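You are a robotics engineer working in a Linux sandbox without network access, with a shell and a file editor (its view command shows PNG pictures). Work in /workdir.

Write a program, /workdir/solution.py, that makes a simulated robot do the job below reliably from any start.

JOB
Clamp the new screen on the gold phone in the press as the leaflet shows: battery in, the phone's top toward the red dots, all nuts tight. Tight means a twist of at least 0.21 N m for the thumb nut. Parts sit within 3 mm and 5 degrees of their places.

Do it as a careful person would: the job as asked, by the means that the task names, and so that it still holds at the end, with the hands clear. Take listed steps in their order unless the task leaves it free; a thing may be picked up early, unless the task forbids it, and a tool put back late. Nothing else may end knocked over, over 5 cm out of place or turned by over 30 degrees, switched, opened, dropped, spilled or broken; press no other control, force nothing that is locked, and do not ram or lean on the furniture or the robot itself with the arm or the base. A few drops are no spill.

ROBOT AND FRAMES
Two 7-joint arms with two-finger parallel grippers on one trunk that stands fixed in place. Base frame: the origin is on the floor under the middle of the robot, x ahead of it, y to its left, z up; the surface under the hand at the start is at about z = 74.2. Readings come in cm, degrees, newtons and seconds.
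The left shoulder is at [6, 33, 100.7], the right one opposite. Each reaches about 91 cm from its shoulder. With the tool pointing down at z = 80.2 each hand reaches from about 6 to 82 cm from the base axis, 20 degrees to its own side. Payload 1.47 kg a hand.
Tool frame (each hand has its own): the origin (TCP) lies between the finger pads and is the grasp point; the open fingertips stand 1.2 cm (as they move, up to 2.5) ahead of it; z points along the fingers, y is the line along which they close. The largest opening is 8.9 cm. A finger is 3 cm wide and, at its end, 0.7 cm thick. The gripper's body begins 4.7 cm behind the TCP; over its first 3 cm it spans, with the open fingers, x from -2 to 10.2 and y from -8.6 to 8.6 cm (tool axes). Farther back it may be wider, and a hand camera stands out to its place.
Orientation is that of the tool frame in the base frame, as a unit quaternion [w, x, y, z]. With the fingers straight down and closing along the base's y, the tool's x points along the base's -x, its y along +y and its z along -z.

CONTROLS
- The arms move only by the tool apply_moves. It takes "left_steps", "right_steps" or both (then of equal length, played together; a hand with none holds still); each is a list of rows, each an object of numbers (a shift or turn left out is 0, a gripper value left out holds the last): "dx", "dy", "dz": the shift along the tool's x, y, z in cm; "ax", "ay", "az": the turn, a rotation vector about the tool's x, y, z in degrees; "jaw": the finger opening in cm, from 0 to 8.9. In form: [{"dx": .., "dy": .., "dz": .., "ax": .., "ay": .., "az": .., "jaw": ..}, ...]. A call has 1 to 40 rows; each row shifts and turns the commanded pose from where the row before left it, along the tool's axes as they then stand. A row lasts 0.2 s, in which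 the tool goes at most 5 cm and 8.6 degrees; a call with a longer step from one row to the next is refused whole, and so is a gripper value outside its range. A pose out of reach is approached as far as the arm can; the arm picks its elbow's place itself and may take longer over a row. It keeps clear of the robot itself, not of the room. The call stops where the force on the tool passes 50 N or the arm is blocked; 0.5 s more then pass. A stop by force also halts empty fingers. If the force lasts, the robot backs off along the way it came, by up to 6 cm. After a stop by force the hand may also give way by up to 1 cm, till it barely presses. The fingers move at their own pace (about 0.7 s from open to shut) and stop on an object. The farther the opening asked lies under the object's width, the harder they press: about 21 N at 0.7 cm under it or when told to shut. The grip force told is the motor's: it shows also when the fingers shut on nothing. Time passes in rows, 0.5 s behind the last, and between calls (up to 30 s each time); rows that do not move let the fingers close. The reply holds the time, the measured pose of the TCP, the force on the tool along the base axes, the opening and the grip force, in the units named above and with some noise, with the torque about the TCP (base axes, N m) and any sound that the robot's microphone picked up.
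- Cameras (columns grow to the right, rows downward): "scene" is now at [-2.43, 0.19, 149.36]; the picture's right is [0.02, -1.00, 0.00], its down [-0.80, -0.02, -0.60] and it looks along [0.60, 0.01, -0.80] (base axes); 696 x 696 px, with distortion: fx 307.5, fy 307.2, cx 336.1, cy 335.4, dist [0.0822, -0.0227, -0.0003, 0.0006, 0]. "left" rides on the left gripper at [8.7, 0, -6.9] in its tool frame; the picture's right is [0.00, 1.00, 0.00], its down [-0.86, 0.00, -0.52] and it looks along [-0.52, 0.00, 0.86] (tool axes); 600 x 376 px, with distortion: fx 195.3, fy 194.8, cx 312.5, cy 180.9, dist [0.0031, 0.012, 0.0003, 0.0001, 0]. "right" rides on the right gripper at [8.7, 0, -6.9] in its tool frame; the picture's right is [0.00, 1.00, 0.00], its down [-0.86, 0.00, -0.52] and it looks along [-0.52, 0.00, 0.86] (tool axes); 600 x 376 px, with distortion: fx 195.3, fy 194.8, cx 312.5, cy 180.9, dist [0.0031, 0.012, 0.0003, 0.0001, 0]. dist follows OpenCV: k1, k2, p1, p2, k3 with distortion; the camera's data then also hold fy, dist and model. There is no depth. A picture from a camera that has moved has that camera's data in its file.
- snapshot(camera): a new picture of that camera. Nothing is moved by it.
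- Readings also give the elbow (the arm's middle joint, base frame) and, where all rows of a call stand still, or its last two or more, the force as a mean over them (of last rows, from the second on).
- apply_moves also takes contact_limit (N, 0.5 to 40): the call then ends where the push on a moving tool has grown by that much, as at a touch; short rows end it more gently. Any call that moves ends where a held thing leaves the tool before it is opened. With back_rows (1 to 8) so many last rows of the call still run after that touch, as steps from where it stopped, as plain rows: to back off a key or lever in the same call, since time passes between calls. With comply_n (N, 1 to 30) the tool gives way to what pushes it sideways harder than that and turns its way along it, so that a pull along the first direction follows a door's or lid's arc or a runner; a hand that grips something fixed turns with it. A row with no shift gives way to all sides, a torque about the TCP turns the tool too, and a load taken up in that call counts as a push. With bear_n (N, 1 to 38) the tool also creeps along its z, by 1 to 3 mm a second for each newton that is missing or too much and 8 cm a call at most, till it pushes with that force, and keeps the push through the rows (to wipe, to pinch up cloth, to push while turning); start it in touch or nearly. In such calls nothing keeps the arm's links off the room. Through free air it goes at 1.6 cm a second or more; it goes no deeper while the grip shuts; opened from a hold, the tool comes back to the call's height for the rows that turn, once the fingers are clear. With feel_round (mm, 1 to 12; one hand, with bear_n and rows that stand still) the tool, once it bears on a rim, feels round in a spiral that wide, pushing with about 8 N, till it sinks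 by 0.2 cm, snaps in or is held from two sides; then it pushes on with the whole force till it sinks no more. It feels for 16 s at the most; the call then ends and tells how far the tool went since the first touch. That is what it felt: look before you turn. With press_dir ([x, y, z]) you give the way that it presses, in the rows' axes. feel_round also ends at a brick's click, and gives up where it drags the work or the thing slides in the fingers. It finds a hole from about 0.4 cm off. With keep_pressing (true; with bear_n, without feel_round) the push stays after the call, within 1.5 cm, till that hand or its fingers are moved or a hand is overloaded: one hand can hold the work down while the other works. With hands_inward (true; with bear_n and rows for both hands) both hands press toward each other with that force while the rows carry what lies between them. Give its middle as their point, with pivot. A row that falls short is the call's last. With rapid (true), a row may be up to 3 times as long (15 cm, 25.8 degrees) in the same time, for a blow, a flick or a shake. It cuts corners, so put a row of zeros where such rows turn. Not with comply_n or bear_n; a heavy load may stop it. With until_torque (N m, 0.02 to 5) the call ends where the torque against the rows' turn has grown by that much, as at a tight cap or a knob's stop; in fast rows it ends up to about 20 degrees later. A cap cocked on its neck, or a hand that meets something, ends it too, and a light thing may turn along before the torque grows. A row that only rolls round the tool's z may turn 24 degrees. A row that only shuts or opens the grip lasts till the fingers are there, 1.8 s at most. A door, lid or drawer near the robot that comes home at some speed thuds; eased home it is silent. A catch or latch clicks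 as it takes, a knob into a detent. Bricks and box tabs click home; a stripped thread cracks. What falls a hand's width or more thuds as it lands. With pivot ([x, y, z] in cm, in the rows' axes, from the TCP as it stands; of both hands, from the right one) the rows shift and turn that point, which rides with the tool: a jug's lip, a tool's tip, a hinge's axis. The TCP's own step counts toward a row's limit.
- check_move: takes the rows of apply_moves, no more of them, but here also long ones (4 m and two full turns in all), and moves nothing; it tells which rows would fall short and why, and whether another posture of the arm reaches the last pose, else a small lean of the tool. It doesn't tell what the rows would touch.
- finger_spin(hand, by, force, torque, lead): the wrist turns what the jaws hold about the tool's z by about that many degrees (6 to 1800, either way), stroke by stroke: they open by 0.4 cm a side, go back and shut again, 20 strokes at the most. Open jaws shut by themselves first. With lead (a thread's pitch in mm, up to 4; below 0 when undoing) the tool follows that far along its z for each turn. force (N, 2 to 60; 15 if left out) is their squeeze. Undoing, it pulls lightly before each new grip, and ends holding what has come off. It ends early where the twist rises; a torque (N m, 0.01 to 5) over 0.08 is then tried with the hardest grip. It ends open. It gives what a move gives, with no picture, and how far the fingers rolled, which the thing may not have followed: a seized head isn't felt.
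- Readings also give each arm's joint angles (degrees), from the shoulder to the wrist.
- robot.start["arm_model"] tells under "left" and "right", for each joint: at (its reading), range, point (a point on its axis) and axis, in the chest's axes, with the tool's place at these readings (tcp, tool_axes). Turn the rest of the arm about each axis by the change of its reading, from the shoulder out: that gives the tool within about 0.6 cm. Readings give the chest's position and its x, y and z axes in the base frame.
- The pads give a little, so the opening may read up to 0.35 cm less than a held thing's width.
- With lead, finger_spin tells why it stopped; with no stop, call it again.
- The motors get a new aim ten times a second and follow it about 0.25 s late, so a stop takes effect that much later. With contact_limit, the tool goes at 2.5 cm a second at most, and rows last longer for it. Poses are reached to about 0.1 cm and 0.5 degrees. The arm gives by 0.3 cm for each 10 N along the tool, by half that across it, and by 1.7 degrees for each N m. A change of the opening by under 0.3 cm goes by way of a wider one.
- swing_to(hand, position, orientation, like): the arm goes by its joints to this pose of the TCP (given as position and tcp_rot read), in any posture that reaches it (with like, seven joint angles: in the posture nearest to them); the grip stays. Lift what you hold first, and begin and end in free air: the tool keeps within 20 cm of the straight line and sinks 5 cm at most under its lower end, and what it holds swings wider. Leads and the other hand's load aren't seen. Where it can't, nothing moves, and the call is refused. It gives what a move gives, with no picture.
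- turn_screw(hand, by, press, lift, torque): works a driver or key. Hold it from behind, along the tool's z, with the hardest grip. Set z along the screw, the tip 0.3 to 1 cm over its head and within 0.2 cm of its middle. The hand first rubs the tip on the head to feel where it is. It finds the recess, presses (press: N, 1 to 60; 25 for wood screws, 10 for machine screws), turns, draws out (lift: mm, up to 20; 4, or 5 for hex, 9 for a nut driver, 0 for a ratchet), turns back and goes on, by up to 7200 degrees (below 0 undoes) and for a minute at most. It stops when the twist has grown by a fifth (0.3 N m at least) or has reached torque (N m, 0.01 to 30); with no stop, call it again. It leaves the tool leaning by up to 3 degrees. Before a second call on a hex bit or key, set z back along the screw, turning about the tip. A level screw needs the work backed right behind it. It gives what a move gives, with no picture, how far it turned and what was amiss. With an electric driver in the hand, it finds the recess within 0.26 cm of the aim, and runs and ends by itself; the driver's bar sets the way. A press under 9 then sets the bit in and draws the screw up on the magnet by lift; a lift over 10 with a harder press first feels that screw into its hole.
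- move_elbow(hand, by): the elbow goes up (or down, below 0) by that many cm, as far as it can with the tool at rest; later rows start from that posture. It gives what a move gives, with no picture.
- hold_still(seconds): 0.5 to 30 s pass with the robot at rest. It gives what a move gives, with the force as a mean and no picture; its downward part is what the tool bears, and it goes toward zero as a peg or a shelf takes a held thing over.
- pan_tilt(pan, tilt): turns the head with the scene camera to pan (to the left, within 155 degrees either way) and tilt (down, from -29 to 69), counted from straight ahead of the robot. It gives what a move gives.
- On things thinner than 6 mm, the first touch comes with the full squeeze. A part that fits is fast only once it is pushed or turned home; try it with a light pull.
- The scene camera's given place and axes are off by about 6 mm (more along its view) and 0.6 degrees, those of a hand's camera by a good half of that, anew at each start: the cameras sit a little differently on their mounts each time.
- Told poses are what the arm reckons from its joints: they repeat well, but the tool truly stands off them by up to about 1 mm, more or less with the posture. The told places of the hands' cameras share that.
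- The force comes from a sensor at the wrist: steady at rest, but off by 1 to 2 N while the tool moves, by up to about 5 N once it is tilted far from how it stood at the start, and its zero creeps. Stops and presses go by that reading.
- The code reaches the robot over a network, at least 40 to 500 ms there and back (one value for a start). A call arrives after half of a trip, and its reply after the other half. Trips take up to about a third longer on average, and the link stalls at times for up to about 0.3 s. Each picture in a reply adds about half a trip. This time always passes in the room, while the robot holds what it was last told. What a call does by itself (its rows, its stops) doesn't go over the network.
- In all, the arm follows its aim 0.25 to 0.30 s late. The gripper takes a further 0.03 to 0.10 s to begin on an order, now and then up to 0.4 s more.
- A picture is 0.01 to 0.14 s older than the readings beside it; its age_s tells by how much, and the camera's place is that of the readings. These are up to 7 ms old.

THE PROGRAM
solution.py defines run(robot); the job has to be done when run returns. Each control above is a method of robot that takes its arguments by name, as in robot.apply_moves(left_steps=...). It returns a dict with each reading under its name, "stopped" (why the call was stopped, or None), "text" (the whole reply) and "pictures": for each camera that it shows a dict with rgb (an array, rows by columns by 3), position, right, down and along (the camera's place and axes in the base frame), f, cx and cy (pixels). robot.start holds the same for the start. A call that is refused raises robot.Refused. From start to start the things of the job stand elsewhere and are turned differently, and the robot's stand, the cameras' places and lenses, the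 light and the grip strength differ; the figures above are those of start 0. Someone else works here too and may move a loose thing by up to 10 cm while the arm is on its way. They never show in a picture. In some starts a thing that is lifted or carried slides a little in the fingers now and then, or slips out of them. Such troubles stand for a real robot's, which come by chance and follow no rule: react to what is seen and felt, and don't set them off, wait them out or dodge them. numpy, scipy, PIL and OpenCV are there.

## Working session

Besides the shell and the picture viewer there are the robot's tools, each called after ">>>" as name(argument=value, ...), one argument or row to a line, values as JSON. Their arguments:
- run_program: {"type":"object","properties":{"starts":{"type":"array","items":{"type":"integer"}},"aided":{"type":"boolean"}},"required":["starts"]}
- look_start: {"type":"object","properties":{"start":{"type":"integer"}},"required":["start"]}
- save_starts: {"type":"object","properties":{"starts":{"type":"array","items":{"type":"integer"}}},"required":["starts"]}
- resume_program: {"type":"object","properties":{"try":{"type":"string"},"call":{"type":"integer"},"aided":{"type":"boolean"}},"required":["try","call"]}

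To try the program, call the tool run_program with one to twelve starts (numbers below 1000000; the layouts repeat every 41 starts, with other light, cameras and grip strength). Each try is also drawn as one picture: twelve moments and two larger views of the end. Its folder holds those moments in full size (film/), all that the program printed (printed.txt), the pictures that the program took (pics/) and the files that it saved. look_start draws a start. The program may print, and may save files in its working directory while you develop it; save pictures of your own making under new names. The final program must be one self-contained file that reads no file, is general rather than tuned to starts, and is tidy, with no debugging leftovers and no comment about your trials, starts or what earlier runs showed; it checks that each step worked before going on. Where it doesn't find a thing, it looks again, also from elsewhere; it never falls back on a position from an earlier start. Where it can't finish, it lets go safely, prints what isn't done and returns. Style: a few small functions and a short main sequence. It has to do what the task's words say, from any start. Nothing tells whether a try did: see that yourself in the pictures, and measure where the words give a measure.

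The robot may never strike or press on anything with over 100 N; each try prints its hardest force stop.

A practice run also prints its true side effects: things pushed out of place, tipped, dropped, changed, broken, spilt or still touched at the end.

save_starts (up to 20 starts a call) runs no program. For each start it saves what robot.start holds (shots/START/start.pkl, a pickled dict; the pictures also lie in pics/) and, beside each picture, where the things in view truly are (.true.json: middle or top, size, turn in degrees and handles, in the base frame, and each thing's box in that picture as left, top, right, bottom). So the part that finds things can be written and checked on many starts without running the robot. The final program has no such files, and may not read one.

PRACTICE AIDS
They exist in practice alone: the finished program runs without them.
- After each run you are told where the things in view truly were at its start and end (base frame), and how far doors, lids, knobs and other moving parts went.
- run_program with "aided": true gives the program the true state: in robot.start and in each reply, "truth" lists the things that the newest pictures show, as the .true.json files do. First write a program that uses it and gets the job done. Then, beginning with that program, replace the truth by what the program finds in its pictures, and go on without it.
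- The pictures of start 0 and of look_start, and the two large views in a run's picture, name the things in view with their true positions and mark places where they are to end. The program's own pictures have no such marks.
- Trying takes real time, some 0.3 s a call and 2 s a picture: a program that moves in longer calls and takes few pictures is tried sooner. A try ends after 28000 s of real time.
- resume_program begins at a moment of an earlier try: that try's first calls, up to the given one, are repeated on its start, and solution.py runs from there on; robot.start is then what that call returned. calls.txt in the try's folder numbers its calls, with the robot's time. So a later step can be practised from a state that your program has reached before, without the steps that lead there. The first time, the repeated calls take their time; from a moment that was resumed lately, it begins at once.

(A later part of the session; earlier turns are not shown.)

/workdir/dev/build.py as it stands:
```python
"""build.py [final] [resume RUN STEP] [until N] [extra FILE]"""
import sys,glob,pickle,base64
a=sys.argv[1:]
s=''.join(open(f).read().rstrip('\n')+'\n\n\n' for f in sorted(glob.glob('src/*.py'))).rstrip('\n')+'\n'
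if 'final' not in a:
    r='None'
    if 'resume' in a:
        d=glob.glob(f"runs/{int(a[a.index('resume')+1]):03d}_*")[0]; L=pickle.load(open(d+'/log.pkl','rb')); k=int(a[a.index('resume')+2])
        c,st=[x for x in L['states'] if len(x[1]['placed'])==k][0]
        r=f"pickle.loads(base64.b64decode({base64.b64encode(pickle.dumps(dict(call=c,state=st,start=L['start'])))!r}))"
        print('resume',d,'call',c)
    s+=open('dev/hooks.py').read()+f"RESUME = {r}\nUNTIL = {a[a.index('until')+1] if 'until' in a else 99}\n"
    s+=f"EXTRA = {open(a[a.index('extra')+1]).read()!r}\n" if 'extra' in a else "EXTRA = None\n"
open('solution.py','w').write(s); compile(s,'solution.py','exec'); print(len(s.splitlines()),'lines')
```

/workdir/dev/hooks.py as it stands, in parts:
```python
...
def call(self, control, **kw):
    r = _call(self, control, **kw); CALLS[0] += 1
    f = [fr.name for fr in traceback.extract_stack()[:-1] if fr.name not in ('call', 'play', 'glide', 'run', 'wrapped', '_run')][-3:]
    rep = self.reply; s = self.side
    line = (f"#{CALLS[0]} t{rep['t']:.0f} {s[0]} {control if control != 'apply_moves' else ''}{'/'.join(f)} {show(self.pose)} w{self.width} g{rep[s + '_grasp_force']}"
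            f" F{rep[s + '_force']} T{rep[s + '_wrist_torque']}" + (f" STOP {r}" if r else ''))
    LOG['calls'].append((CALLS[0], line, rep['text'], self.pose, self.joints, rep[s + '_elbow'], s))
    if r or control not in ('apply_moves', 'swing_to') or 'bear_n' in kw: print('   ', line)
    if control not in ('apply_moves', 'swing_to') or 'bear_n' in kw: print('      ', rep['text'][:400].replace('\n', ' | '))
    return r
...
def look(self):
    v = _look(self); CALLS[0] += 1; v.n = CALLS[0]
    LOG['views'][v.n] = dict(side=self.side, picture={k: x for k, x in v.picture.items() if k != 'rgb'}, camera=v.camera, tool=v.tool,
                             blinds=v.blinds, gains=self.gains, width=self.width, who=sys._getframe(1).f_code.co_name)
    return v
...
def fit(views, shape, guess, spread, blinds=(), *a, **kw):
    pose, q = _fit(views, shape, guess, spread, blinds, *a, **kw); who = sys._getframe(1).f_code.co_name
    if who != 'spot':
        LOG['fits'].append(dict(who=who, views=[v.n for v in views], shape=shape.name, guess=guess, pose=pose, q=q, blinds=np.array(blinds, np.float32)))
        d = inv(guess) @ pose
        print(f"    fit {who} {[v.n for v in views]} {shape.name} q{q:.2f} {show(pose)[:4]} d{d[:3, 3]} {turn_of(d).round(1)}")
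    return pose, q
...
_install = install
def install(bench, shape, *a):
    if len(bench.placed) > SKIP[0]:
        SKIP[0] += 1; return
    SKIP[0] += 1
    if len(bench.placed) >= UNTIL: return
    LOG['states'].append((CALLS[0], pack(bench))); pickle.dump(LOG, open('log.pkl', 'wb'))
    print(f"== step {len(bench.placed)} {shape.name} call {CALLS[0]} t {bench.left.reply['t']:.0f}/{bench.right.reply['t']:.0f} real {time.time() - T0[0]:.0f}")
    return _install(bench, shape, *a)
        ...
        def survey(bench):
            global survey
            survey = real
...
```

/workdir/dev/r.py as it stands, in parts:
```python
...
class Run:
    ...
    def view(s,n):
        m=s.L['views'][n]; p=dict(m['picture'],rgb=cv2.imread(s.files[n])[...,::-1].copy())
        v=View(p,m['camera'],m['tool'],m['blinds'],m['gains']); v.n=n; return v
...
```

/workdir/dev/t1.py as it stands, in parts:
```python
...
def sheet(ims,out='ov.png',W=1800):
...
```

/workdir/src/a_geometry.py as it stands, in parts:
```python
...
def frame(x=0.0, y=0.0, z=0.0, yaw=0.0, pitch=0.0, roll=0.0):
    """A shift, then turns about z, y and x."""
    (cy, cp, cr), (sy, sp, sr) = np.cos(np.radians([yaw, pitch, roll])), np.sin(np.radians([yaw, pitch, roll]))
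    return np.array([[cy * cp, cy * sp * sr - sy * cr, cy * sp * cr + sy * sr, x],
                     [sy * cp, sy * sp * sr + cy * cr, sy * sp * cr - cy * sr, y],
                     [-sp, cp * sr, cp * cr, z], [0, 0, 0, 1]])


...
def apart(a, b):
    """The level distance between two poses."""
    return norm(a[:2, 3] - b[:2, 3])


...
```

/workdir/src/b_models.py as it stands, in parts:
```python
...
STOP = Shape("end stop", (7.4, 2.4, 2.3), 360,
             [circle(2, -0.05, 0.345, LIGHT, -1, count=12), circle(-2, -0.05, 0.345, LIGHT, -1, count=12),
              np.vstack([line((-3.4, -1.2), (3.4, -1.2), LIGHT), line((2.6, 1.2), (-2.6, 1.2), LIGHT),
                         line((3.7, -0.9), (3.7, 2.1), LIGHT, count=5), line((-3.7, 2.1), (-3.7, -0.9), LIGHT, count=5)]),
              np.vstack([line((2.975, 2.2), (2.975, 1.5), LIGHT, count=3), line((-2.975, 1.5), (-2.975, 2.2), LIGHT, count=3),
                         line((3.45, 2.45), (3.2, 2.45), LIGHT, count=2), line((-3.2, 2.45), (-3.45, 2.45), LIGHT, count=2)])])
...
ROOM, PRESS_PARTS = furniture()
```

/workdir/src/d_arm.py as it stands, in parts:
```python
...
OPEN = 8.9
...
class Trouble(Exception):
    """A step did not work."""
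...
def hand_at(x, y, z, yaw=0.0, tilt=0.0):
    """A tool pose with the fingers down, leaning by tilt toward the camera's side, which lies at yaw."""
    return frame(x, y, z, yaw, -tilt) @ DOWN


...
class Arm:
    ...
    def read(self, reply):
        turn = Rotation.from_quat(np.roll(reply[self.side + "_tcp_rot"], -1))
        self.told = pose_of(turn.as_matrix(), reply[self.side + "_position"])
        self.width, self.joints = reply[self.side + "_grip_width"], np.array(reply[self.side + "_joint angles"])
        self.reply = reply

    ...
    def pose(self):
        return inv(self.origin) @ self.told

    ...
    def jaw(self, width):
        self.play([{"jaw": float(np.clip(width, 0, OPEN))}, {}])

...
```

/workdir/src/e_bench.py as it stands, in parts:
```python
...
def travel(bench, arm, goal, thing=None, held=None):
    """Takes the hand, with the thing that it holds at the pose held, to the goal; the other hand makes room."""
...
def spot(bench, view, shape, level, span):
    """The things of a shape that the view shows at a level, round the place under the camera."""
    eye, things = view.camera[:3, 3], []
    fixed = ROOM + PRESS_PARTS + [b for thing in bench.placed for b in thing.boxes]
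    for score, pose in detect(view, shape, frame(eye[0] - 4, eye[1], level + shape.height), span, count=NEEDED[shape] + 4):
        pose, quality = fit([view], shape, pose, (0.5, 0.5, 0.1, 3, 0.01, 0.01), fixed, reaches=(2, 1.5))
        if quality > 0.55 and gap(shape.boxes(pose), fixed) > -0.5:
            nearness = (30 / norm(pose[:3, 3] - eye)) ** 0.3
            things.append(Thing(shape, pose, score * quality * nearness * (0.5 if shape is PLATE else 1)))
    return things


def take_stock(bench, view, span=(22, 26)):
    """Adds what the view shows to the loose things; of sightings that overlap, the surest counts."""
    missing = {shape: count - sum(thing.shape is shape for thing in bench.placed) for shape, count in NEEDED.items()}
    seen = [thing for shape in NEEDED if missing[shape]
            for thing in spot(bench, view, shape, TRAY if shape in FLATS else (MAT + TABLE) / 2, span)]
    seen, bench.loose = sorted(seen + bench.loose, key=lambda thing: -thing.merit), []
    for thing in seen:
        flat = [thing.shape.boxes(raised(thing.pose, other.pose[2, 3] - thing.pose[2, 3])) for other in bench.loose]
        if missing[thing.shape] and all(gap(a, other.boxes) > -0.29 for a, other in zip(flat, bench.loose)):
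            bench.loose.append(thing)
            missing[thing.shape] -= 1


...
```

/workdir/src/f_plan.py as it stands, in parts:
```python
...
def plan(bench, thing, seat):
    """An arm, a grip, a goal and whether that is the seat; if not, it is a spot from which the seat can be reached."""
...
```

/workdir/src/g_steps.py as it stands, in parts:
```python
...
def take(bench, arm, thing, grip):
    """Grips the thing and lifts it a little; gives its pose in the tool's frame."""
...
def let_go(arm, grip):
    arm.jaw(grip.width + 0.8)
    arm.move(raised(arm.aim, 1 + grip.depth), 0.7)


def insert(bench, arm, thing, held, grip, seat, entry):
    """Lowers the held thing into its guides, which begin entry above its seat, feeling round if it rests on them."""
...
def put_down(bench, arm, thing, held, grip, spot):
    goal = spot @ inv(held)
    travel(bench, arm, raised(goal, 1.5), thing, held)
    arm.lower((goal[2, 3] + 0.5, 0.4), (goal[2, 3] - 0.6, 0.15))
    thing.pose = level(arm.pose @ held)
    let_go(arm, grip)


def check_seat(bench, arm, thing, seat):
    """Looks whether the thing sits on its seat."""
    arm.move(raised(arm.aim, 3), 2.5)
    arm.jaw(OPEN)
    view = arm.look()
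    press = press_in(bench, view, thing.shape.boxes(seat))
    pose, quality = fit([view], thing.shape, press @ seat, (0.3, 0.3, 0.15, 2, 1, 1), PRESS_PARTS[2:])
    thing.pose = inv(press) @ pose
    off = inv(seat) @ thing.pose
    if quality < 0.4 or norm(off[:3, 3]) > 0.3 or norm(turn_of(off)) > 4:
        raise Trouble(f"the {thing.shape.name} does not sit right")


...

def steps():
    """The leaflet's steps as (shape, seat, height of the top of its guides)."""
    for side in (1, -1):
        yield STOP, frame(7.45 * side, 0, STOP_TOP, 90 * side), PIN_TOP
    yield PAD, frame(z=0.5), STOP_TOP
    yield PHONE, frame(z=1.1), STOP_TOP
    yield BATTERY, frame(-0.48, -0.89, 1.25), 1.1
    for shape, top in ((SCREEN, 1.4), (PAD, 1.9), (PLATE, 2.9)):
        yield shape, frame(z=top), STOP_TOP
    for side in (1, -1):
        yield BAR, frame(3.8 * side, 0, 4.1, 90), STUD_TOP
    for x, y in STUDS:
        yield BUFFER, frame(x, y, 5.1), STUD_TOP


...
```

```bash
cd /workdir && sed -i 's/; the commanded pose.*//; s/stopped in row \([0-9]*\) (\(left\|right\) hand): /row \1 /; s/the force on the tool changed by as much as was asked/touch/' runs/010_start0/printed.txt; sed -n '8,200p' runs/010_start0/printed.txt | grep -v "fit calibrate" | cut -c1-150 | head -100; python dev/r.py 10 calls 137 148 | cut -c1-150
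```

```text
  calibrated left [58.04  4.54 75.41 -0.03  0.  ] [-0.21 -0.04  0.75] [-0.12 -0.41  0.39] [0.95 0.98 1.09]
    #35 t77 r <module>/calibrate/lower [-7.25 -4.51  2.07  0.18  0.32] w0.0 g14.8 F[-0.3, 0.1, -0.1] T[-0.03, -0.02, 0.0] STOP row 16 touch
  calibrated right [57.88  4.64 75.39  0.25  0.  ] [0.03 0.29 0.18] [ 0.09  0.11 -0.15] [0.97 0.98 1.05]
    stock battery [-6.12 33.28  0.49  2.39] 0.97
    stock clamp bar [  4.8  -18.67  -0.07 -83.28] 0.92
    stock clamp bar [ -6.94 -13.89  -0.15   2.59] 0.92
    stock end stop [   2.8   -32.06    1.02 -124.46] 0.99
    stock end stop [-14.02 -22.49   1.04 -52.43] 0.97
    stock phone [-5.73 24.24  0.69  2.41] 0.96
    stock press plate [ 9.92 33.94  0.93  2.38] 0.39
    stock rubber buffer [-8.74 -7.64 -0.34 -0.  ] 0.87
    stock rubber buffer [-18.48  -1.26  -0.35   0.02] 0.84
    stock rubber buffer [ -3.28 -27.74  -0.35  -0.  ] 0.69
    stock rubber buffer [-15.5  -31.33  -0.33  -0.  ] 0.69
    stock screen [10.24 24.93  0.4   2.33] 0.96
    stock silicone pad [-5.38 15.25  0.59  2.53] 0.92
    stock silicone pad [10.62 15.89  0.57  2.38] 0.89
    stock thumb nut [ 10.66 -19.01   0.14   0.02] 0.79
    stock thumb nut [16.39  0.07  0.19 -0.  ] 0.73
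    stock thumb nut [-18.21   3.69   0.18  -0.  ] 0.63
== step 0 end stop call 52 t 114/102 real 134
  plan end stop [-14.02 -22.49   1.04 -52.43] right yaw 0 tilt 0 open 4.0 -> [ 7.45  0.    2.3  90.  ] True
    fit find_again [56] end stop q1.00 [-14.05 -22.47   0.91 -52.24] d[-0.13  0.09 -0.13] [ 0.1 -0.7  0.2]
    fit find_again [56, 60] end stop q0.98 [-14.04 -22.5    0.98 -52.33] d[-0.06 -0.11  0.07] [ 0.4 -1.1 -0.1]
  took 2.44 [-0.    0.01  0.96]
    fit in_hand [65] end stop q0.96 [ 7.42 -0.08  3.82 89.68] d[-0.01  0.07 -0.04] [ 0.2 -1.4 -0.1]
    fit press_in [65] press q0.72 [ 0.04 -0.04  0.03 -0.03] d[ 0.04 -0.04  0.03] [-0. -0. -0.]
  inserted [ 7.52  0.01  3.26 90.23  1.59]
    fit press_in [74] press q0.90 [ 0.02 -0.06  0.   -0.06] d[ 0.02 -0.06  0.  ] [-0.  -0.  -0.1]
    fit check_seat [74] end stop q1.00 [ 7.46  0.01  2.32 90.27] d[0.07 0.01 0.02] [-0.4 -0.2  0.3]
== step 1 end stop call 74 t 119/151 real 178
  plan end stop [   2.8   -32.06    1.02 -124.46] right yaw 180 tilt 0 open 4.0 -> [ -7.45   0.     2.3  -90.  ] True
    fit find_again [77] end stop q1.00 [   2.78  -32.07    1.09 -124.46] d[0.02 0.09 0.07] [-0.1  0.1  0. ]
    fit find_again [77, 81] end stop q1.00 [   2.77  -32.07    1.05 -124.43] d[ 0.1   0.1  -0.03] [-0.1 -0.1  0. ]
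  took 2.4 [ 0.03 -0.01  0.94]
    fit in_hand [86] end stop q0.98 [ -7.44  -0.07   3.92 -89.87] d[-0.02 -0.04  0.03] [-0.1 -0.2  0.2]
    fit press_in [86] press q0.56 [ 0.03  0.04  0.03 -0.  ] d[0.03 0.04 0.03] [-0. -0. -0.]
  inserted [-7.36 -0.02  3.24 89.91  0.11]
    fit press_in [93] press q0.89 [-0.01  0.02  0.02 -0.04] d[-0.01  0.02  0.02] [-0.  0. -0.]
    fit check_seat [93] end stop q1.00 [ -7.48   0.07   2.31 -89.69] d[-0.05 -0.01 -0.  ] [-0.2  0.3  0.3]
== step 2 silicone pad call 93 t 119/184 real 210
  plan silicone pad [-5.38 15.25  0.59  2.53] left yaw 0 tilt 0 open 7.4399999999999995 -> [0.  0.  0.5 0. ] True
    fit find_again [97] silicone pad q1.00 [-5.37 15.29  0.58  2.33] d[-0.09  0.04 -0.01] [-0.  -0.3 -0.2]
    fit find_again [97, 101] silicone pad q1.00 [-5.36 15.29  0.59  2.3 ] d[ 0.   -0.    0.01] [-0.2 -0.3 -0. ]
  took 5.8 [0.08 0.01 1.62]
    fit in_hand [107] silicone pad q0.97 [-0.2   0.05  3.19 -0.01] d[-0.04  0.04 -0.04] [ 0.2  0.1 -0. ]
    fit press_in [107] press q0.60 [ 0.03 -0.01 -0.   -0.  ] d[ 0.03 -0.01 -0.  ] [-0. -0. -0.]
    #111 t216 l install/insert/lower [-0.04 -0.02  2.2   0.02  0.26] w5.8 g20.8 F[0.3, -0.6, 0.6] T[0.08, 0.08, 0.0] STOP row 17 touch
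  inserted [-0.04 -0.02  2.2   0.02  0.26]
    fit press_in [116] press q0.84 [ 0.03  0.01 -0.02 -0.03] d[ 0.03  0.01 -0.02] [-0.  0. -0.]
    fit check_seat [116] silicone pad q0.70 [ 0.16  0.02  0.51 -0.13] d[0.14 0.   0.03] [ 0.6  0.3 -0.1]
== step 3 phone call 116 t 221/190 real 253
  plan phone [-5.73 24.24  0.69  2.41] left yaw 0 tilt 0 open 7.4399999999999995 -> [0.  0.  1.1 0. ] True
    fit find_again [119] phone q0.77 [-5.71 24.25  0.7   2.38] d[0.23 0.19 0.01] [-0.1  0.1 -3. ]
    fit find_again [119, 123] phone q0.76 [-5.71 24.26  0.68  2.36] d[ 0.22  0.3  -0.02] [-0.   0.2 -3. ]
  took 5.8 [ 0.03 -0.01  1.62]
    fit in_hand [129] phone q0.76 [-0.06 -0.02  3.4  -0.08] d[-0.05 -0.02 -0.02] [ 0.   0.4 -0. ]
    fit press_in [129] press q0.61 [ 0.01 -0.01  0.01 -0.04] d[ 0.01 -0.01  0.01] [-0.  0. -0.]
    #131 t248 l install/insert/lower [ 0.1   0.01  2.75 -0.32  0.11] w5.8 g19.8 F[0.1, -0.4, 0.0] T[0.05, 0.04, 0.02] STOP row 15 touch
  inserted [ 0.1   0.01  2.75 -0.32  0.11]
    fit press_in [136] press q0.88 [ 0.01 -0.    0.01 -0.03] d[ 0.01 -0.    0.01] [-0.  0. -0.]
    fit check_seat [136] phone q0.76 [ 0.13  0.    1.14 -0.03] d[0.12 0.   0.04] [-0.1  0.3  0. ]
== step 4 battery call 136 t 253/190 real 289
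  plan battery [-6.12 33.28  0.49  2.39] left yaw 0 tilt 0 open 4.95 -> [-0.48 -0.89  1.25  0.  ] True
    fit find_again [139] battery q0.98 [-6.08 33.3   0.48  2.26] d[ 0.05  0.11 -0.01] [-0.  -0.5 -0.1]
    fit find_again [139, 143] battery q0.99 [-6.08 33.29  0.52  2.25] d[ 0.2  -0.01  0.03] [-0.1 -0.4 -0. ]
  took 3.4 [ 0.01 -0.03  2.21]
    #148 t271 l install/insert/travel [-6.14 33.28  4.8   2.2   0.26] w2.76 g0.1 F[0.1, -1.0, 0.5] T[0.14, 0.01, 0.0] STOP row 1 the held thing left t
  !! insert: row 1 the held thing left the tool
end call 148 real 307
Traceback (most recent call last):
  File "solution.py", line 1009, in run
    _run(robot)
    ~~~~^^^^^^^
  File "solution.py", line 919, in run
    install(bench, shape, seat, guides - seat[2, 3] + shape.height)
    ~~~~~~~^^^^^^^^^^^^^^^^^^^^^^^^^^^^^^^^^^^^^^^^^^^^^^^^^^^^^^^^
  File "solution.py", line 987, in install
    return _install(bench, shape, *a)
  File "solution.py", line 888, in install
    insert(bench, arm, thing, held, grip, goal, entry)
    ~~~~~~^^^^^^^^^^^^^^^^^^^^^^^^^^^^^^^^^^^^^^^^^^^^
  File "solution.py", line 966, in wrapped
    try: r = f(*a, **kw)
             ~^^^^^^^^^^
  File "solution.py", line 842, in insert
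    travel(bench, arm, raised(seat, entry + 0.5) @ inv(held), thing, held)
    ~~~~~~^^^^^^^^^^^^^^^^^^^^^^^^^^^^^^^^^^^^^^^^^^^^^^^^^^^^^^^^^^^^^^^^
  File "solution.py", line 583, in travel
    raise Trouble(arm.reply["stopped"])
<run_path>.Trouble: row 1 the held thing left the tool
#137 t254 l install/take/jaw [ 0.02 -0.    7.25 -0.32  0.11] w6.88 g0.0 F[0.2, -0.6, -0.2] T[0.09, 0.03, 0.0]
#138 t259 l install/take/travel [-6.07 33.33  7.71  2.2   0.23] w6.88 g0.1 F[0.1, -0.5, 0.2] T[0.08, 0.0, 0.0]
#140 t260 l install/take/move [-5.96 33.36  7.64  2.2   0.23] w6.88 g0.0 F[-0.1, -0.5, -0.4] T[0.07, -0.01, 0.0]
#141 t261 l install/take/jaw [-5.96 33.36  7.63  2.2   0.23] w4.88 g0.1 F[0.0, -0.8, -0.3] T[0.11, 0.0, 0.01]
#142 t264 l install/take/lower [-6.01 33.28  3.37  2.2   0.23] w4.88 g0.0 F[0.0, -0.8, -0.1] T[0.11, 0.0, 0.0]
#144 t265 l take/align/move [-6.1  33.28  3.43  2.2   0.23] w4.88 g0.0 F[-0.4, -0.7, -0.2] T[0.11, -0.06, 0.01]
#145 t267 l install/take/lower [-6.09 33.27  2.73  2.2   0.23] w4.88 g0.2 F[0.1, -0.6, -0.1] T[0.09, 0.01, 0.0]
#146 t269 l install/take/jaw [-6.06 33.27  2.75  2.2   0.26] w3.4 g20.9 F[0.5, -0.4, 2.2] T[0.02, 0.03, 0.01]
#147 t270 l install/take/move [-6.16 33.28  4.69  2.2   0.23] w3.4 g20.7 F[-0.4, -0.6, -0.7] T[0.09, -0.04, 0.02]
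#148 t271 l install/insert/travel [-6.14 33.28  4.8   2.2   0.26] w2.76 g0.1 F[0.1, -1.0, 0.5] T[0.14, 0.01, 0.0] STOP stopped in row 1 (left hand): t
```

```bash
cd /workdir && python dev/r.py 10 fits 50 148 find_again,in_hand,check_seat 300
```

```text
(no output)
```

View /workdir/ov.png

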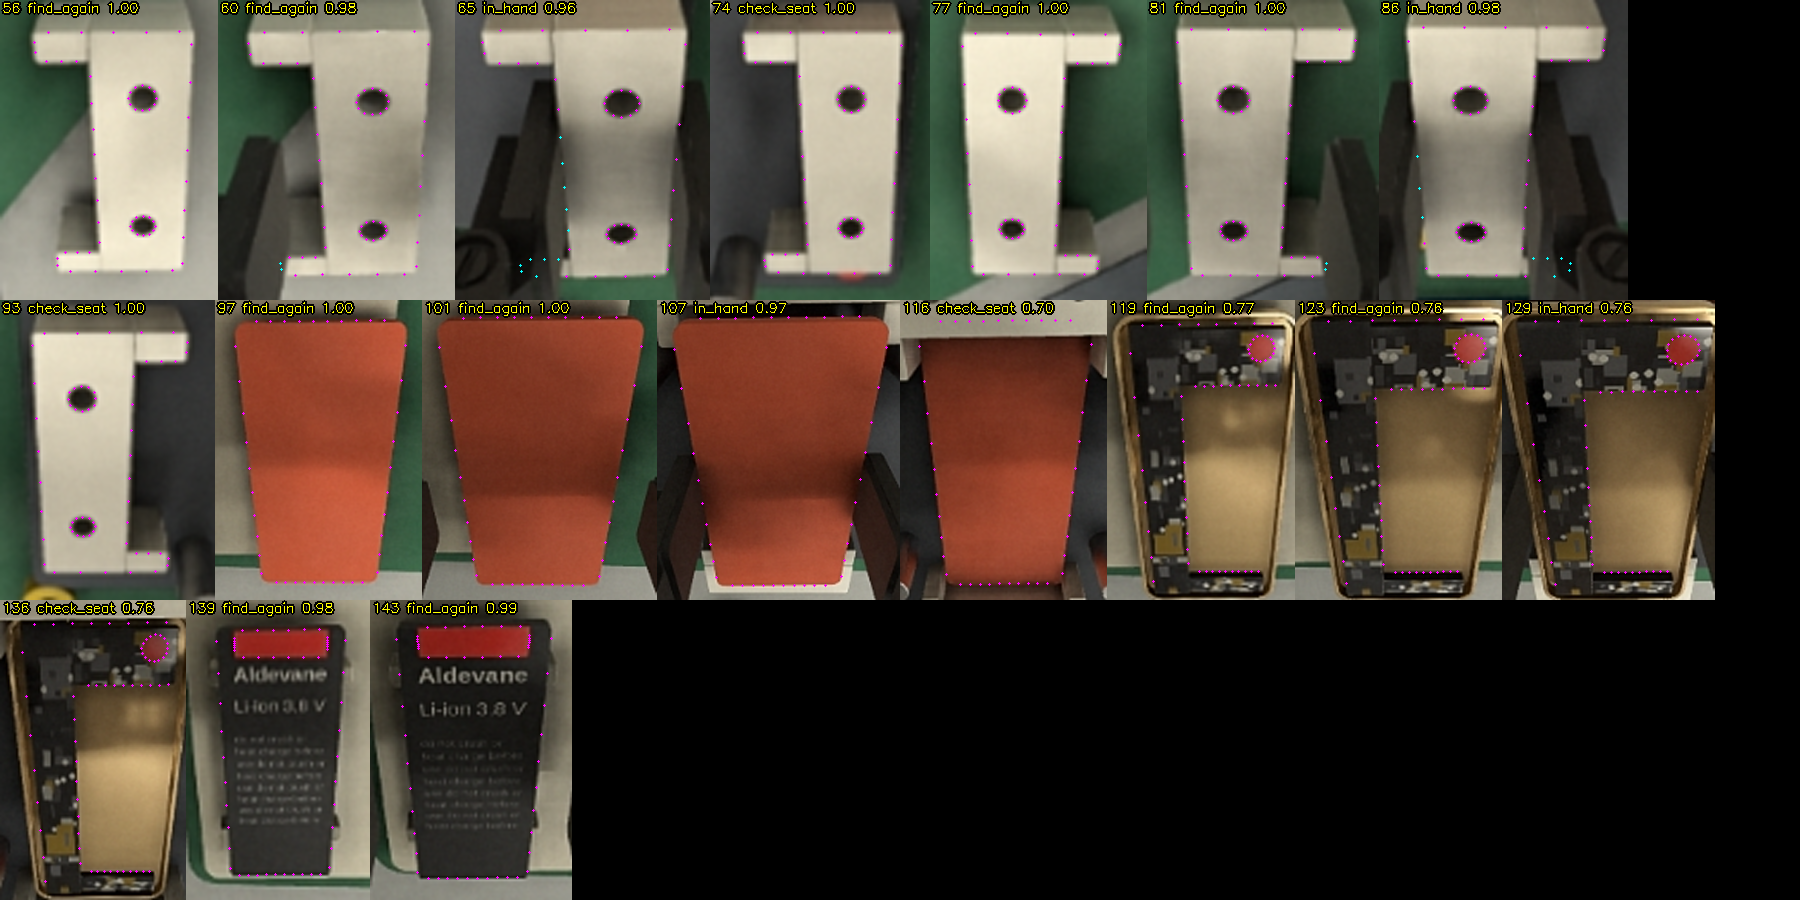

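```bash
cd /workdir && sed -i "s/    LOG\['calls'\].append/    line = line.split('; the commanded')[0].replace('the force on the tool changed by as much as was asked', 'touch').replace('stopped in ', '').replace('<module>\/', '').replace('install\/', '')\n    LOG['calls'].append/" dev/hooks.py; python dev/r.py 10 calls 61 135 | cut -c1-140 | sed 's/install\///' | grep -v "take/"; python - <<'E'
exec(open('dev/r.py').read())
R=Run(10)
for s in ('left','right'):
    c=[x for x in R.L['calls'] if x[6]==s]
    print(s,'elbow y',min(x[5][1] for x in c),max(x[5][1] for x in c),'z',min(x[5][2] for x in c),'j3',min(x[4][2] for x in c),max(x[4][2] for x in c))
print([x[2] for x in R.L['calls'] if x[0]==148])
E
```

```text
#64 t139 r insert/travel [ 7.48 -0.06  4.82 89.59  0.26] w2.44 g21.0 F[0.4, -0.5, -0.7] T[0.1, 0.05, -0.01]
#66 t140 r insert/align/move [ 7.57  0.04  4.83 89.58  0.92] w2.44 g20.0 F[0.5, -0.2, -0.9] T[0.02, 0.06, 0.0]
#67 t141 r insert/align/move [ 7.6   0.01  4.83 89.42  1.59] w2.44 g20.7 F[0.1, -0.1, -0.9] T[0.01, 0.01, 0.0]
#68 t142 r insert/align/move [ 7.45  0.03  4.87 90.23  1.65] w2.44 g20.7 F[0.1, -0.2, -0.7] T[0.03, 0.01, 0.0]
#69 t146 r insert/lower [ 7.52  0.01  3.26 90.23  1.59] w2.4 g20.2 F[0.0, -0.1, 0.7] T[-0.02, 0.0, 0.0]
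#70 t147 r let_go/jaw [ 7.49  0.01  3.21 90.23  1.59] w3.24 g0.2 F[0.3, 0.0, -0.3] T[0.0, 0.04, 0.0]
#71 t148 r let_go/move [ 7.49  0.04  5.69 90.23  1.59] w3.24 g0.0 F[0.3, 0.1, -0.6] T[-0.02, 0.03, 0.0]
#72 t149 r check_seat/move [ 7.45  0.02  8.75 90.23  1.59] w3.24 g0.0 F[0.3, -0.2, -0.3] T[0.03, 0.05, 0.01]
#73 t151 r check_seat/jaw [ 7.46 -0.01  8.72 90.23  1.59] w8.88 g0.1 F[-0.1, 0.3, -0.3] T[-0.03, -0.01, 0.0]
#85 t174 r insert/travel [-7.38 -0.12  4.84 89.91  0.57] w2.4 g20.5 F[0.0, -0.2, -0.7] T[0.03, 0.0, 0.0]
#87 t175 r insert/align/move [-7.39 -0.05  4.73 89.91  0.16] w2.4 g20.6 F[0.1, 0.0, -1.0] T[0.0, 0.01, 0.0]
#88 t179 r insert/lower [-7.36 -0.02  3.24 89.91  0.11] w2.4 g20.1 F[0.1, -0.4, 0.8] T[-0.05, 0.01, 0.0]
#89 t180 r let_go/jaw [-7.39 -0.03  3.12 89.91  0.16] w3.2 g0.0 F[-0.1, 0.1, -0.4] T[-0.01, -0.03, 0.0]
#90 t182 r let_go/move [-7.41 -0.03  5.67 89.91  0.11] w3.2 g0.1 F[-0.1, 0.0, -0.4] T[-0.01, 0.0, 0.0]
#91 t183 r check_seat/move [-7.39  0.    8.66 89.91  0.16] w3.2 g0.0 F[-0.2, -0.1, -0.5] T[0.01, -0.03, 0.0]
#92 t184 r check_seat/jaw [-7.38  0.02  8.69 89.91  0.11] w8.88 g0.1 F[0.1, 0.0, -0.4] T[0.01, 0.01, 0.0]
#106 t208 l insert/travel [-0.24  0.01  4.85  0.02  0.26] w5.8 g20.5 F[0.1, -0.6, -0.3] T[0.08, 0.01, 0.0]
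#108 t210 l insert/align/move [-0.06  0.03  4.84 -0.09  0.26] w5.8 g20.2 F[0.1, -1.0, -0.6] T[0.14, 0.02, 0.01]
#109 t211 l insert/align/move [-0.06 -0.1   4.83 -0.09  0.26] w5.8 g20.2 F[-0.1, -0.9, -0.5] T[0.14, 0.0, 0.0]
#110 t212 l insert/align/move [-0.08  0.03  4.86  0.02  0.26] w5.8 g20.8 F[0.2, -0.5, -0.1] T[0.08, 0.03, 0.0]
#111 t216 l insert/lower [-0.04 -0.02  2.2   0.02  0.26] w5.8 g20.8 F[0.3, -0.6, 0.6] T[0.08, 0.08, 0.0] STOP stopped in row 17 (lef
#112 t217 l let_go/jaw [-0.04 -0.02  2.2  -0.09  0.26] w6.6 g0.0 F[0.4, -0.8, 0.1] T[0.12, 0.06, 0.01]
#113 t219 l let_go/move [-0.07  0.01  3.6  -0.09  0.26] w6.6 g0.1 F[0.6, -0.5, -0.2] T[0.08, 0.08, 0.0]
#114 t220 l check_seat/move [-0.06 -0.01  6.56 -0.09  0.26] w6.6 g0.1 F[0.0, -0.5, -0.3] T[0.07, 0.0, 0.0]
#115 t221 l check_seat/jaw [-0.04 -0.02  6.61 -0.09  0.26] w8.88 g0.0 F[0.4, -0.5, 0.1] T[0.06, 0.06, 0.0]
#128 t242 l insert/travel [-0.04 -0.01  5.05 -0.32  0.23] w5.8 g20.6 F[0.1, -0.7, -0.6] T[0.1, 0.02, -0.01]
#130 t244 l insert/align/move [ 0.05  0.01  4.87 -0.32  0.16] w5.8 g20.6 F[0.1, -0.4, -0.3] T[0.05, 0.02, 0.01]
#131 t248 l insert/lower [ 0.1   0.01  2.75 -0.32  0.11] w5.8 g19.8 F[0.1, -0.4, 0.0] T[0.05, 0.04, 0.02] STOP stopped in row 15 (le
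#132 t249 l let_go/jaw [ 0.1   0.01  2.75 -0.32  0.11] w6.64 g0.1 F[0.3, -0.6, 0.0] T[0.09, 0.06, 0.01]
#133 t250 l let_go/move [ 0.07  0.03  4.27 -0.32  0.11] w6.64 g0.0 F[0.1, -0.3, 0.0] T[0.05, 0.02, 0.0]
#134 t251 l check_seat/move [ 0.01  0.01  7.24 -0.32  0.11] w6.64 g0.2 F[0.0, -0.7, -0.2] T[0.11, 0.0, 0.01]
#135 t253 l check_seat/jaw [ 0.03 -0.    7.25 -0.32  0.11] w8.88 g0.1 F[0.2, -0.4, -0.1] T[0.06, 0.03, -0.01]
left elbow y 21.69 41.21 z 120.79 j3 -23.4 7.4
right elbow y -40.49 -18.89 z 109.39 j3 -22.3 41.0
["t: 271.2\nleft_position: [51.92, 37.82, 80.21]\nleft_tcp_rot: [0.002, 1.0, 0.019, 0.001]\nleft_force: [0.1, -1.0, 0.5]\nleft_wrist_torque: [0.14, 0.01, 0.0]\nleft_grip_width: 2.76\nleft_grasp_force: 0.1\nleft_joint angles: [8.9, 14.2, -14.9, 130.0, 6.5, 36.3, -8.6]\nleft_elbow: [18.21, 32.5, 127.89]\nright_position: [38.01, -31.08, 101.96]\nright_tcp_rot: [-0.001, 1.0, -0.001, -0.001]\nright_force: [-0.3, -0.2, -0.4]\nright_wrist_torque: [0.04, -0.03, 0.0]\nright_grip_width: 8.88\nright_grasp_force: 0.1\nright_joint angles: [3.2, -30.9, 0.2, 136.7, 0.2, 74.3, 3.4]\nright_elbow: [-4.5, -33.6, 128.48]\nleft joints allow a turn about the tool's z of: [180.0, -220.0]\nchest position: [-0.0, -0.0, 100.7]\nchest axes: [[1.0, 0.0, 0.0002], [0.0, 1.0, 0.0001], [-0.0002, -0.0001, 1.0]]\nhead pan, tilt: [1.4, 52.9]\nstopped in row 1 (left hand): the held thing left the tool; the commanded pose is now the measured one"]
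```

```bash
cd /workdir && python - <<'E'
exec(open('dev/r.py').read())
R=Run(10)
ns=[n for n,v in R.L['views'].items() if v['who']=='survey']; print(ns)
sheet([R.view(n).picture['rgb'][...,::-1] for n in ns+[107,129]])
E
```

```text
[39, 41, 43, 45, 48, 50, 52]
```

View /workdir/ov.png

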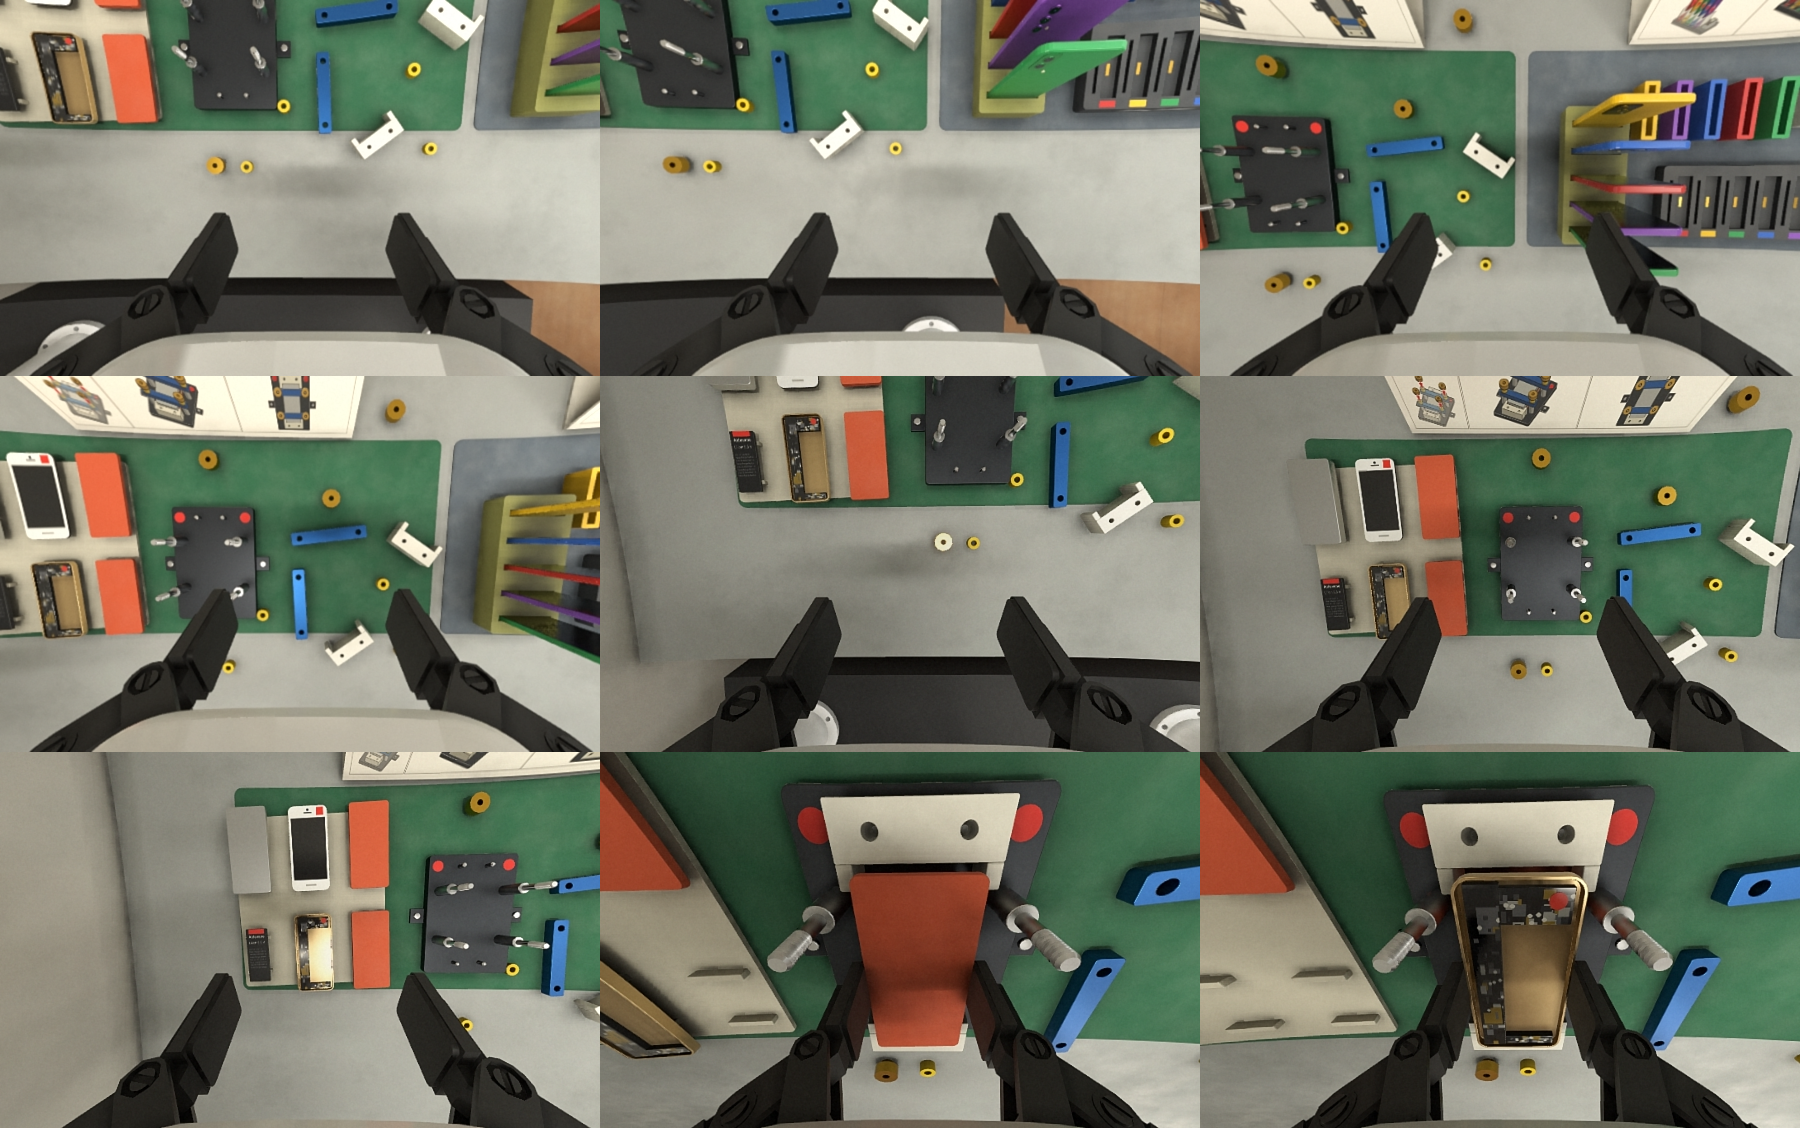

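```bash
cd /workdir && python - <<'E'
s=open('src/e_bench.py').read()
s=s.replace("frame(eye[0] - 4, eye[1], level + shape.height)","frame(eye[0], eye[1], level + shape.height)").replace("span=(22, 26)","span=(27, 27)")
open('src/e_bench.py','w').write(s)
s=open('src/g_steps.py').read()
s=s.replace("pose, quality = fit([view], thing.shape, press @ seat, (0.3, 0.3, 0.15, 2, 1, 1), PRESS_PARTS[2:])",
"blinds = PRESS_PARTS[2:] + [b for other in bench.placed if other.shape is STOP for b in other.boxes]\n    pose, quality = fit([view], thing.shape, press @ seat, (0.3, 0.3, 0.15, 2, 1, 1), blinds)")
old=s[s.index("def install("):s.index("def steps(")]
new='''def bring(bench, shape, seat, entry):
    """One trip with a loose thing of this shape; tells whether it ended on the seat."""
    if not any(thing.shape is shape for thing in bench.loose):
        survey(bench)
    thing = min((thing for thing in bench.loose if thing.shape is shape), key=lambda thing: apart(thing.pose, seat))
    arm, grip, goal, direct = plan(bench, thing, seat)
    try:
        held = take(bench, arm, thing, grip)
        if not direct:
            put_down(bench, arm, thing, held, grip, goal)
            return False
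        insert(bench, arm, thing, held, grip, goal, entry)
        let_go(arm, grip)
        check_seat(bench, arm, thing, goal)
    except Trouble as trouble:
        print("Trying again:", trouble)
        if thing in bench.loose:
            bench.loose.remove(thing)
        arm.jaw(min(OPEN, grip.width + 2))
        travel(bench, arm, hand_at(arm.pose[0, 3] - 6, arm.pose[1, 3], 12, 0, 20))
        take_stock(bench, arm.look(), (16, 18))
        return False
    bench.loose.remove(thing)
    bench.placed.append(thing)
    return True


def install(bench, shape, seat, entry):
    """Brings a loose thing of this shape to its seat."""
    if not any(bring(bench, shape, seat, entry) for _ in range(3)):
        raise Trouble(f"the {shape.name} is not in place")


'''
s=s.replace(old,new)
open('src/g_steps.py','w').write(s)
E
sed -i "s/'install\/', '')/'install\/', '').replace('bring\/', '')/" dev/hooks.py; python dev/build.py resume 10 4
```

```text
resume runs/010_start0 call 136
1031 lines
```

>>> resume_program(
  try="010_start0",
  call=136,
)

```text
start 0: the program crashed; ended at 368 s after 78 calls; force stops 0; side effects: none; picture: runs/011_start0/film.png
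truly, at the start (base frame, cm): end stop middle [44.5, -17.6, 75.3], turned 128.0 degrees; end stop middle [61.4, -27.8, 75.3], turned 56.0 degrees; silicone pad middle [52.6, 19.8, 75.7], turned -88.0 degrees; silicone pad middle [68.6, 20.5, 75.7], turned -88.0 degrees; open phone middle [52.3, 28.8, 75.8], turned -88.0 degrees; flat battery pack middle [51.9, 37.8, 75.7], turned -88.0 degrees; new screen middle [68.2, 29.5, 75.6], turned -88.0 degrees; press plate middle [67.9, 38.4, 76.0], turned -88.0 degrees; clamp bar middle [51.1, -9.4, 74.8], turned -177.0 degrees; clamp bar middle [62.8, -14.1, 74.8], turned -83.0 degrees; rubber buffer middle [42.5, -26.8, 74.5], turned -136.0 degrees; rubber buffer middle [39.5, 3.3, 74.5], turned -31.0 degrees; rubber buffer middle [49.2, -3.0, 74.7], turned 153.0 degrees; rubber buffer middle [54.6, -23.3, 74.7], turned 118.0 degrees; thumb nut middle [81.6, -24.0, 74.7], turned 103.0 degrees; thumb nut middle [74.4, 4.6, 74.9], turned 148.0 degrees
truly, at the end (base frame, cm): end stop middle [64.9, 4.6, 76.5], turned -90.0 degrees; end stop middle [51.1, 4.6, 76.5], turned 90.0 degrees; silicone pad middle [58.0, 4.5, 75.6], turned -90.0 degrees; silicone pad middle [68.6, 20.5, 75.7], turned -88.0 degrees; open phone middle [58.0, 4.6, 76.2], turned -90.0 degrees; flat battery pack middle [57.5, 3.8, 76.2], turned -90.0 degrees; new screen middle [68.2, 29.5, 75.6], turned -88.0 degrees; press plate middle [67.9, 38.4, 76.0], turned -88.0 degrees; clamp bar middle [51.1, -9.4, 74.8], turned -177.0 degrees; clamp bar middle [62.8, -14.1, 74.8], turned -83.0 degrees; rubber buffer middle [42.5, -26.8, 74.5], turned -136.0 degrees; rubber buffer middle [39.5, 3.3, 74.5], turned -31.0 degrees; rubber buffer middle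 [49.2, -3.0, 74.7], turned 153.0 degrees; rubber buffer middle [54.6, -23.3, 74.7], turned 118.0 degrees; thumb nut middle [81.6, -24.0, 74.7], turned 103.0 degrees; thumb nut middle [74.4, 4.6, 74.9], turned 148.0 degrees
  0.3 ] d[ 0.03 -0.    0.01] [-0.  -0.5  0. ]
    fit press_in [192] press q0.64 [ 0.02 -0.   -0.01 -0.01] d[ 0.02 -0.   -0.01] [-0. -0. -0.]
    #194 t325 l insert/lower [-0.58 -0.78  3.65  0.26  1.84] w3.4 g20.6 F[0.5, -0.6, -0.2] T[0.06, 0.03, 0.01] STOP row 6 (left hand): touch
  !! insert: the battery does not go in
Trying again: the battery does not go in
    stock battery [ 7.64  1.34  0.46 84.  ] 0.43
    stock clamp bar [ -6.95 -13.86  -0.14   2.63] 0.95
    stock clamp bar [  4.79 -18.66  -0.08 -83.37] 0.95
    stock press plate [ 9.94 33.96  0.9   2.44] 0.38
    stock rubber buffer [-18.48  -1.21  -0.34  -0.  ] 0.88
    stock rubber buffer [-8.77 -7.6  -0.33 -0.  ] 0.86
    stock rubber buffer [-15.51 -31.34  -0.33  -0.  ] 0.73
    stock rubber buffer [ -3.25 -27.74  -0.36  -0.  ] 0.67
    stock screen [10.26 24.94  0.37  2.36] 0.97
    stock silicone pad [10.64 15.9   0.53  2.34] 0.91
    stock thumb nut [ 10.65 -18.99   0.14   0.  ] 0.83
    stock thumb nut [16.42  0.08  0.17  0.  ] 0.71
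    stock thumb nut [-18.2    3.71   0.18   0.  ] 0.65
    stock thumb nut [ 23.42 -28.6    0.18   0.  ] 0.48
  !! plan: no grip reaches the battery
end call 214 real 151
Traceback (most recent call last):
  File "solution.py", line 1024, in run
    _run(robot)
    ~~~~^^^^^^^
  File "solution.py", line 933, in run
    install(bench, shape, seat, guides - seat[2, 3] + shape.height)
    ~~~~~~~^^^^^^^^^^^^^^^^^^^^^^^^^^^^^^^^^^^^^^^^^^^^^^^^^^^^^^^^
  File "solution.py", line 1002, in install
    return _install(bench, shape, *a)
  File "solution.py", line 907, in install
    if not any(bring(bench, shape, seat, entry) for _ in range(3)):
           ~~~^^^^^^^^^^^^^^^^^^^^^^^^^^^^^^^^^^^^^^^^^^^^^^^^^^^^
  File "solution.py", line 907, in <genexpr>
    if not any(bring(bench, shape, seat, entry) for _ in range(3)):
               ~~~~~^^^^^^^^^^^^^^^^^^^^^^^^^^^
  File "solution.py", line 883, in bring
    arm, grip, goal, direct = plan(bench, thing, seat)
                              ~~~~^^^^^^^^^^^^^^^^^^^^
  File "solution.py", line 981, in wrapped
    try: r = f(*a, **kw)
             ~^^^^^^^^^^
  File "solution.py", line 771, in plan
    raise Trouble(f"no grip reaches the {thing.shape.name}")
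<run_path>.Trouble: no grip reaches the battery
```

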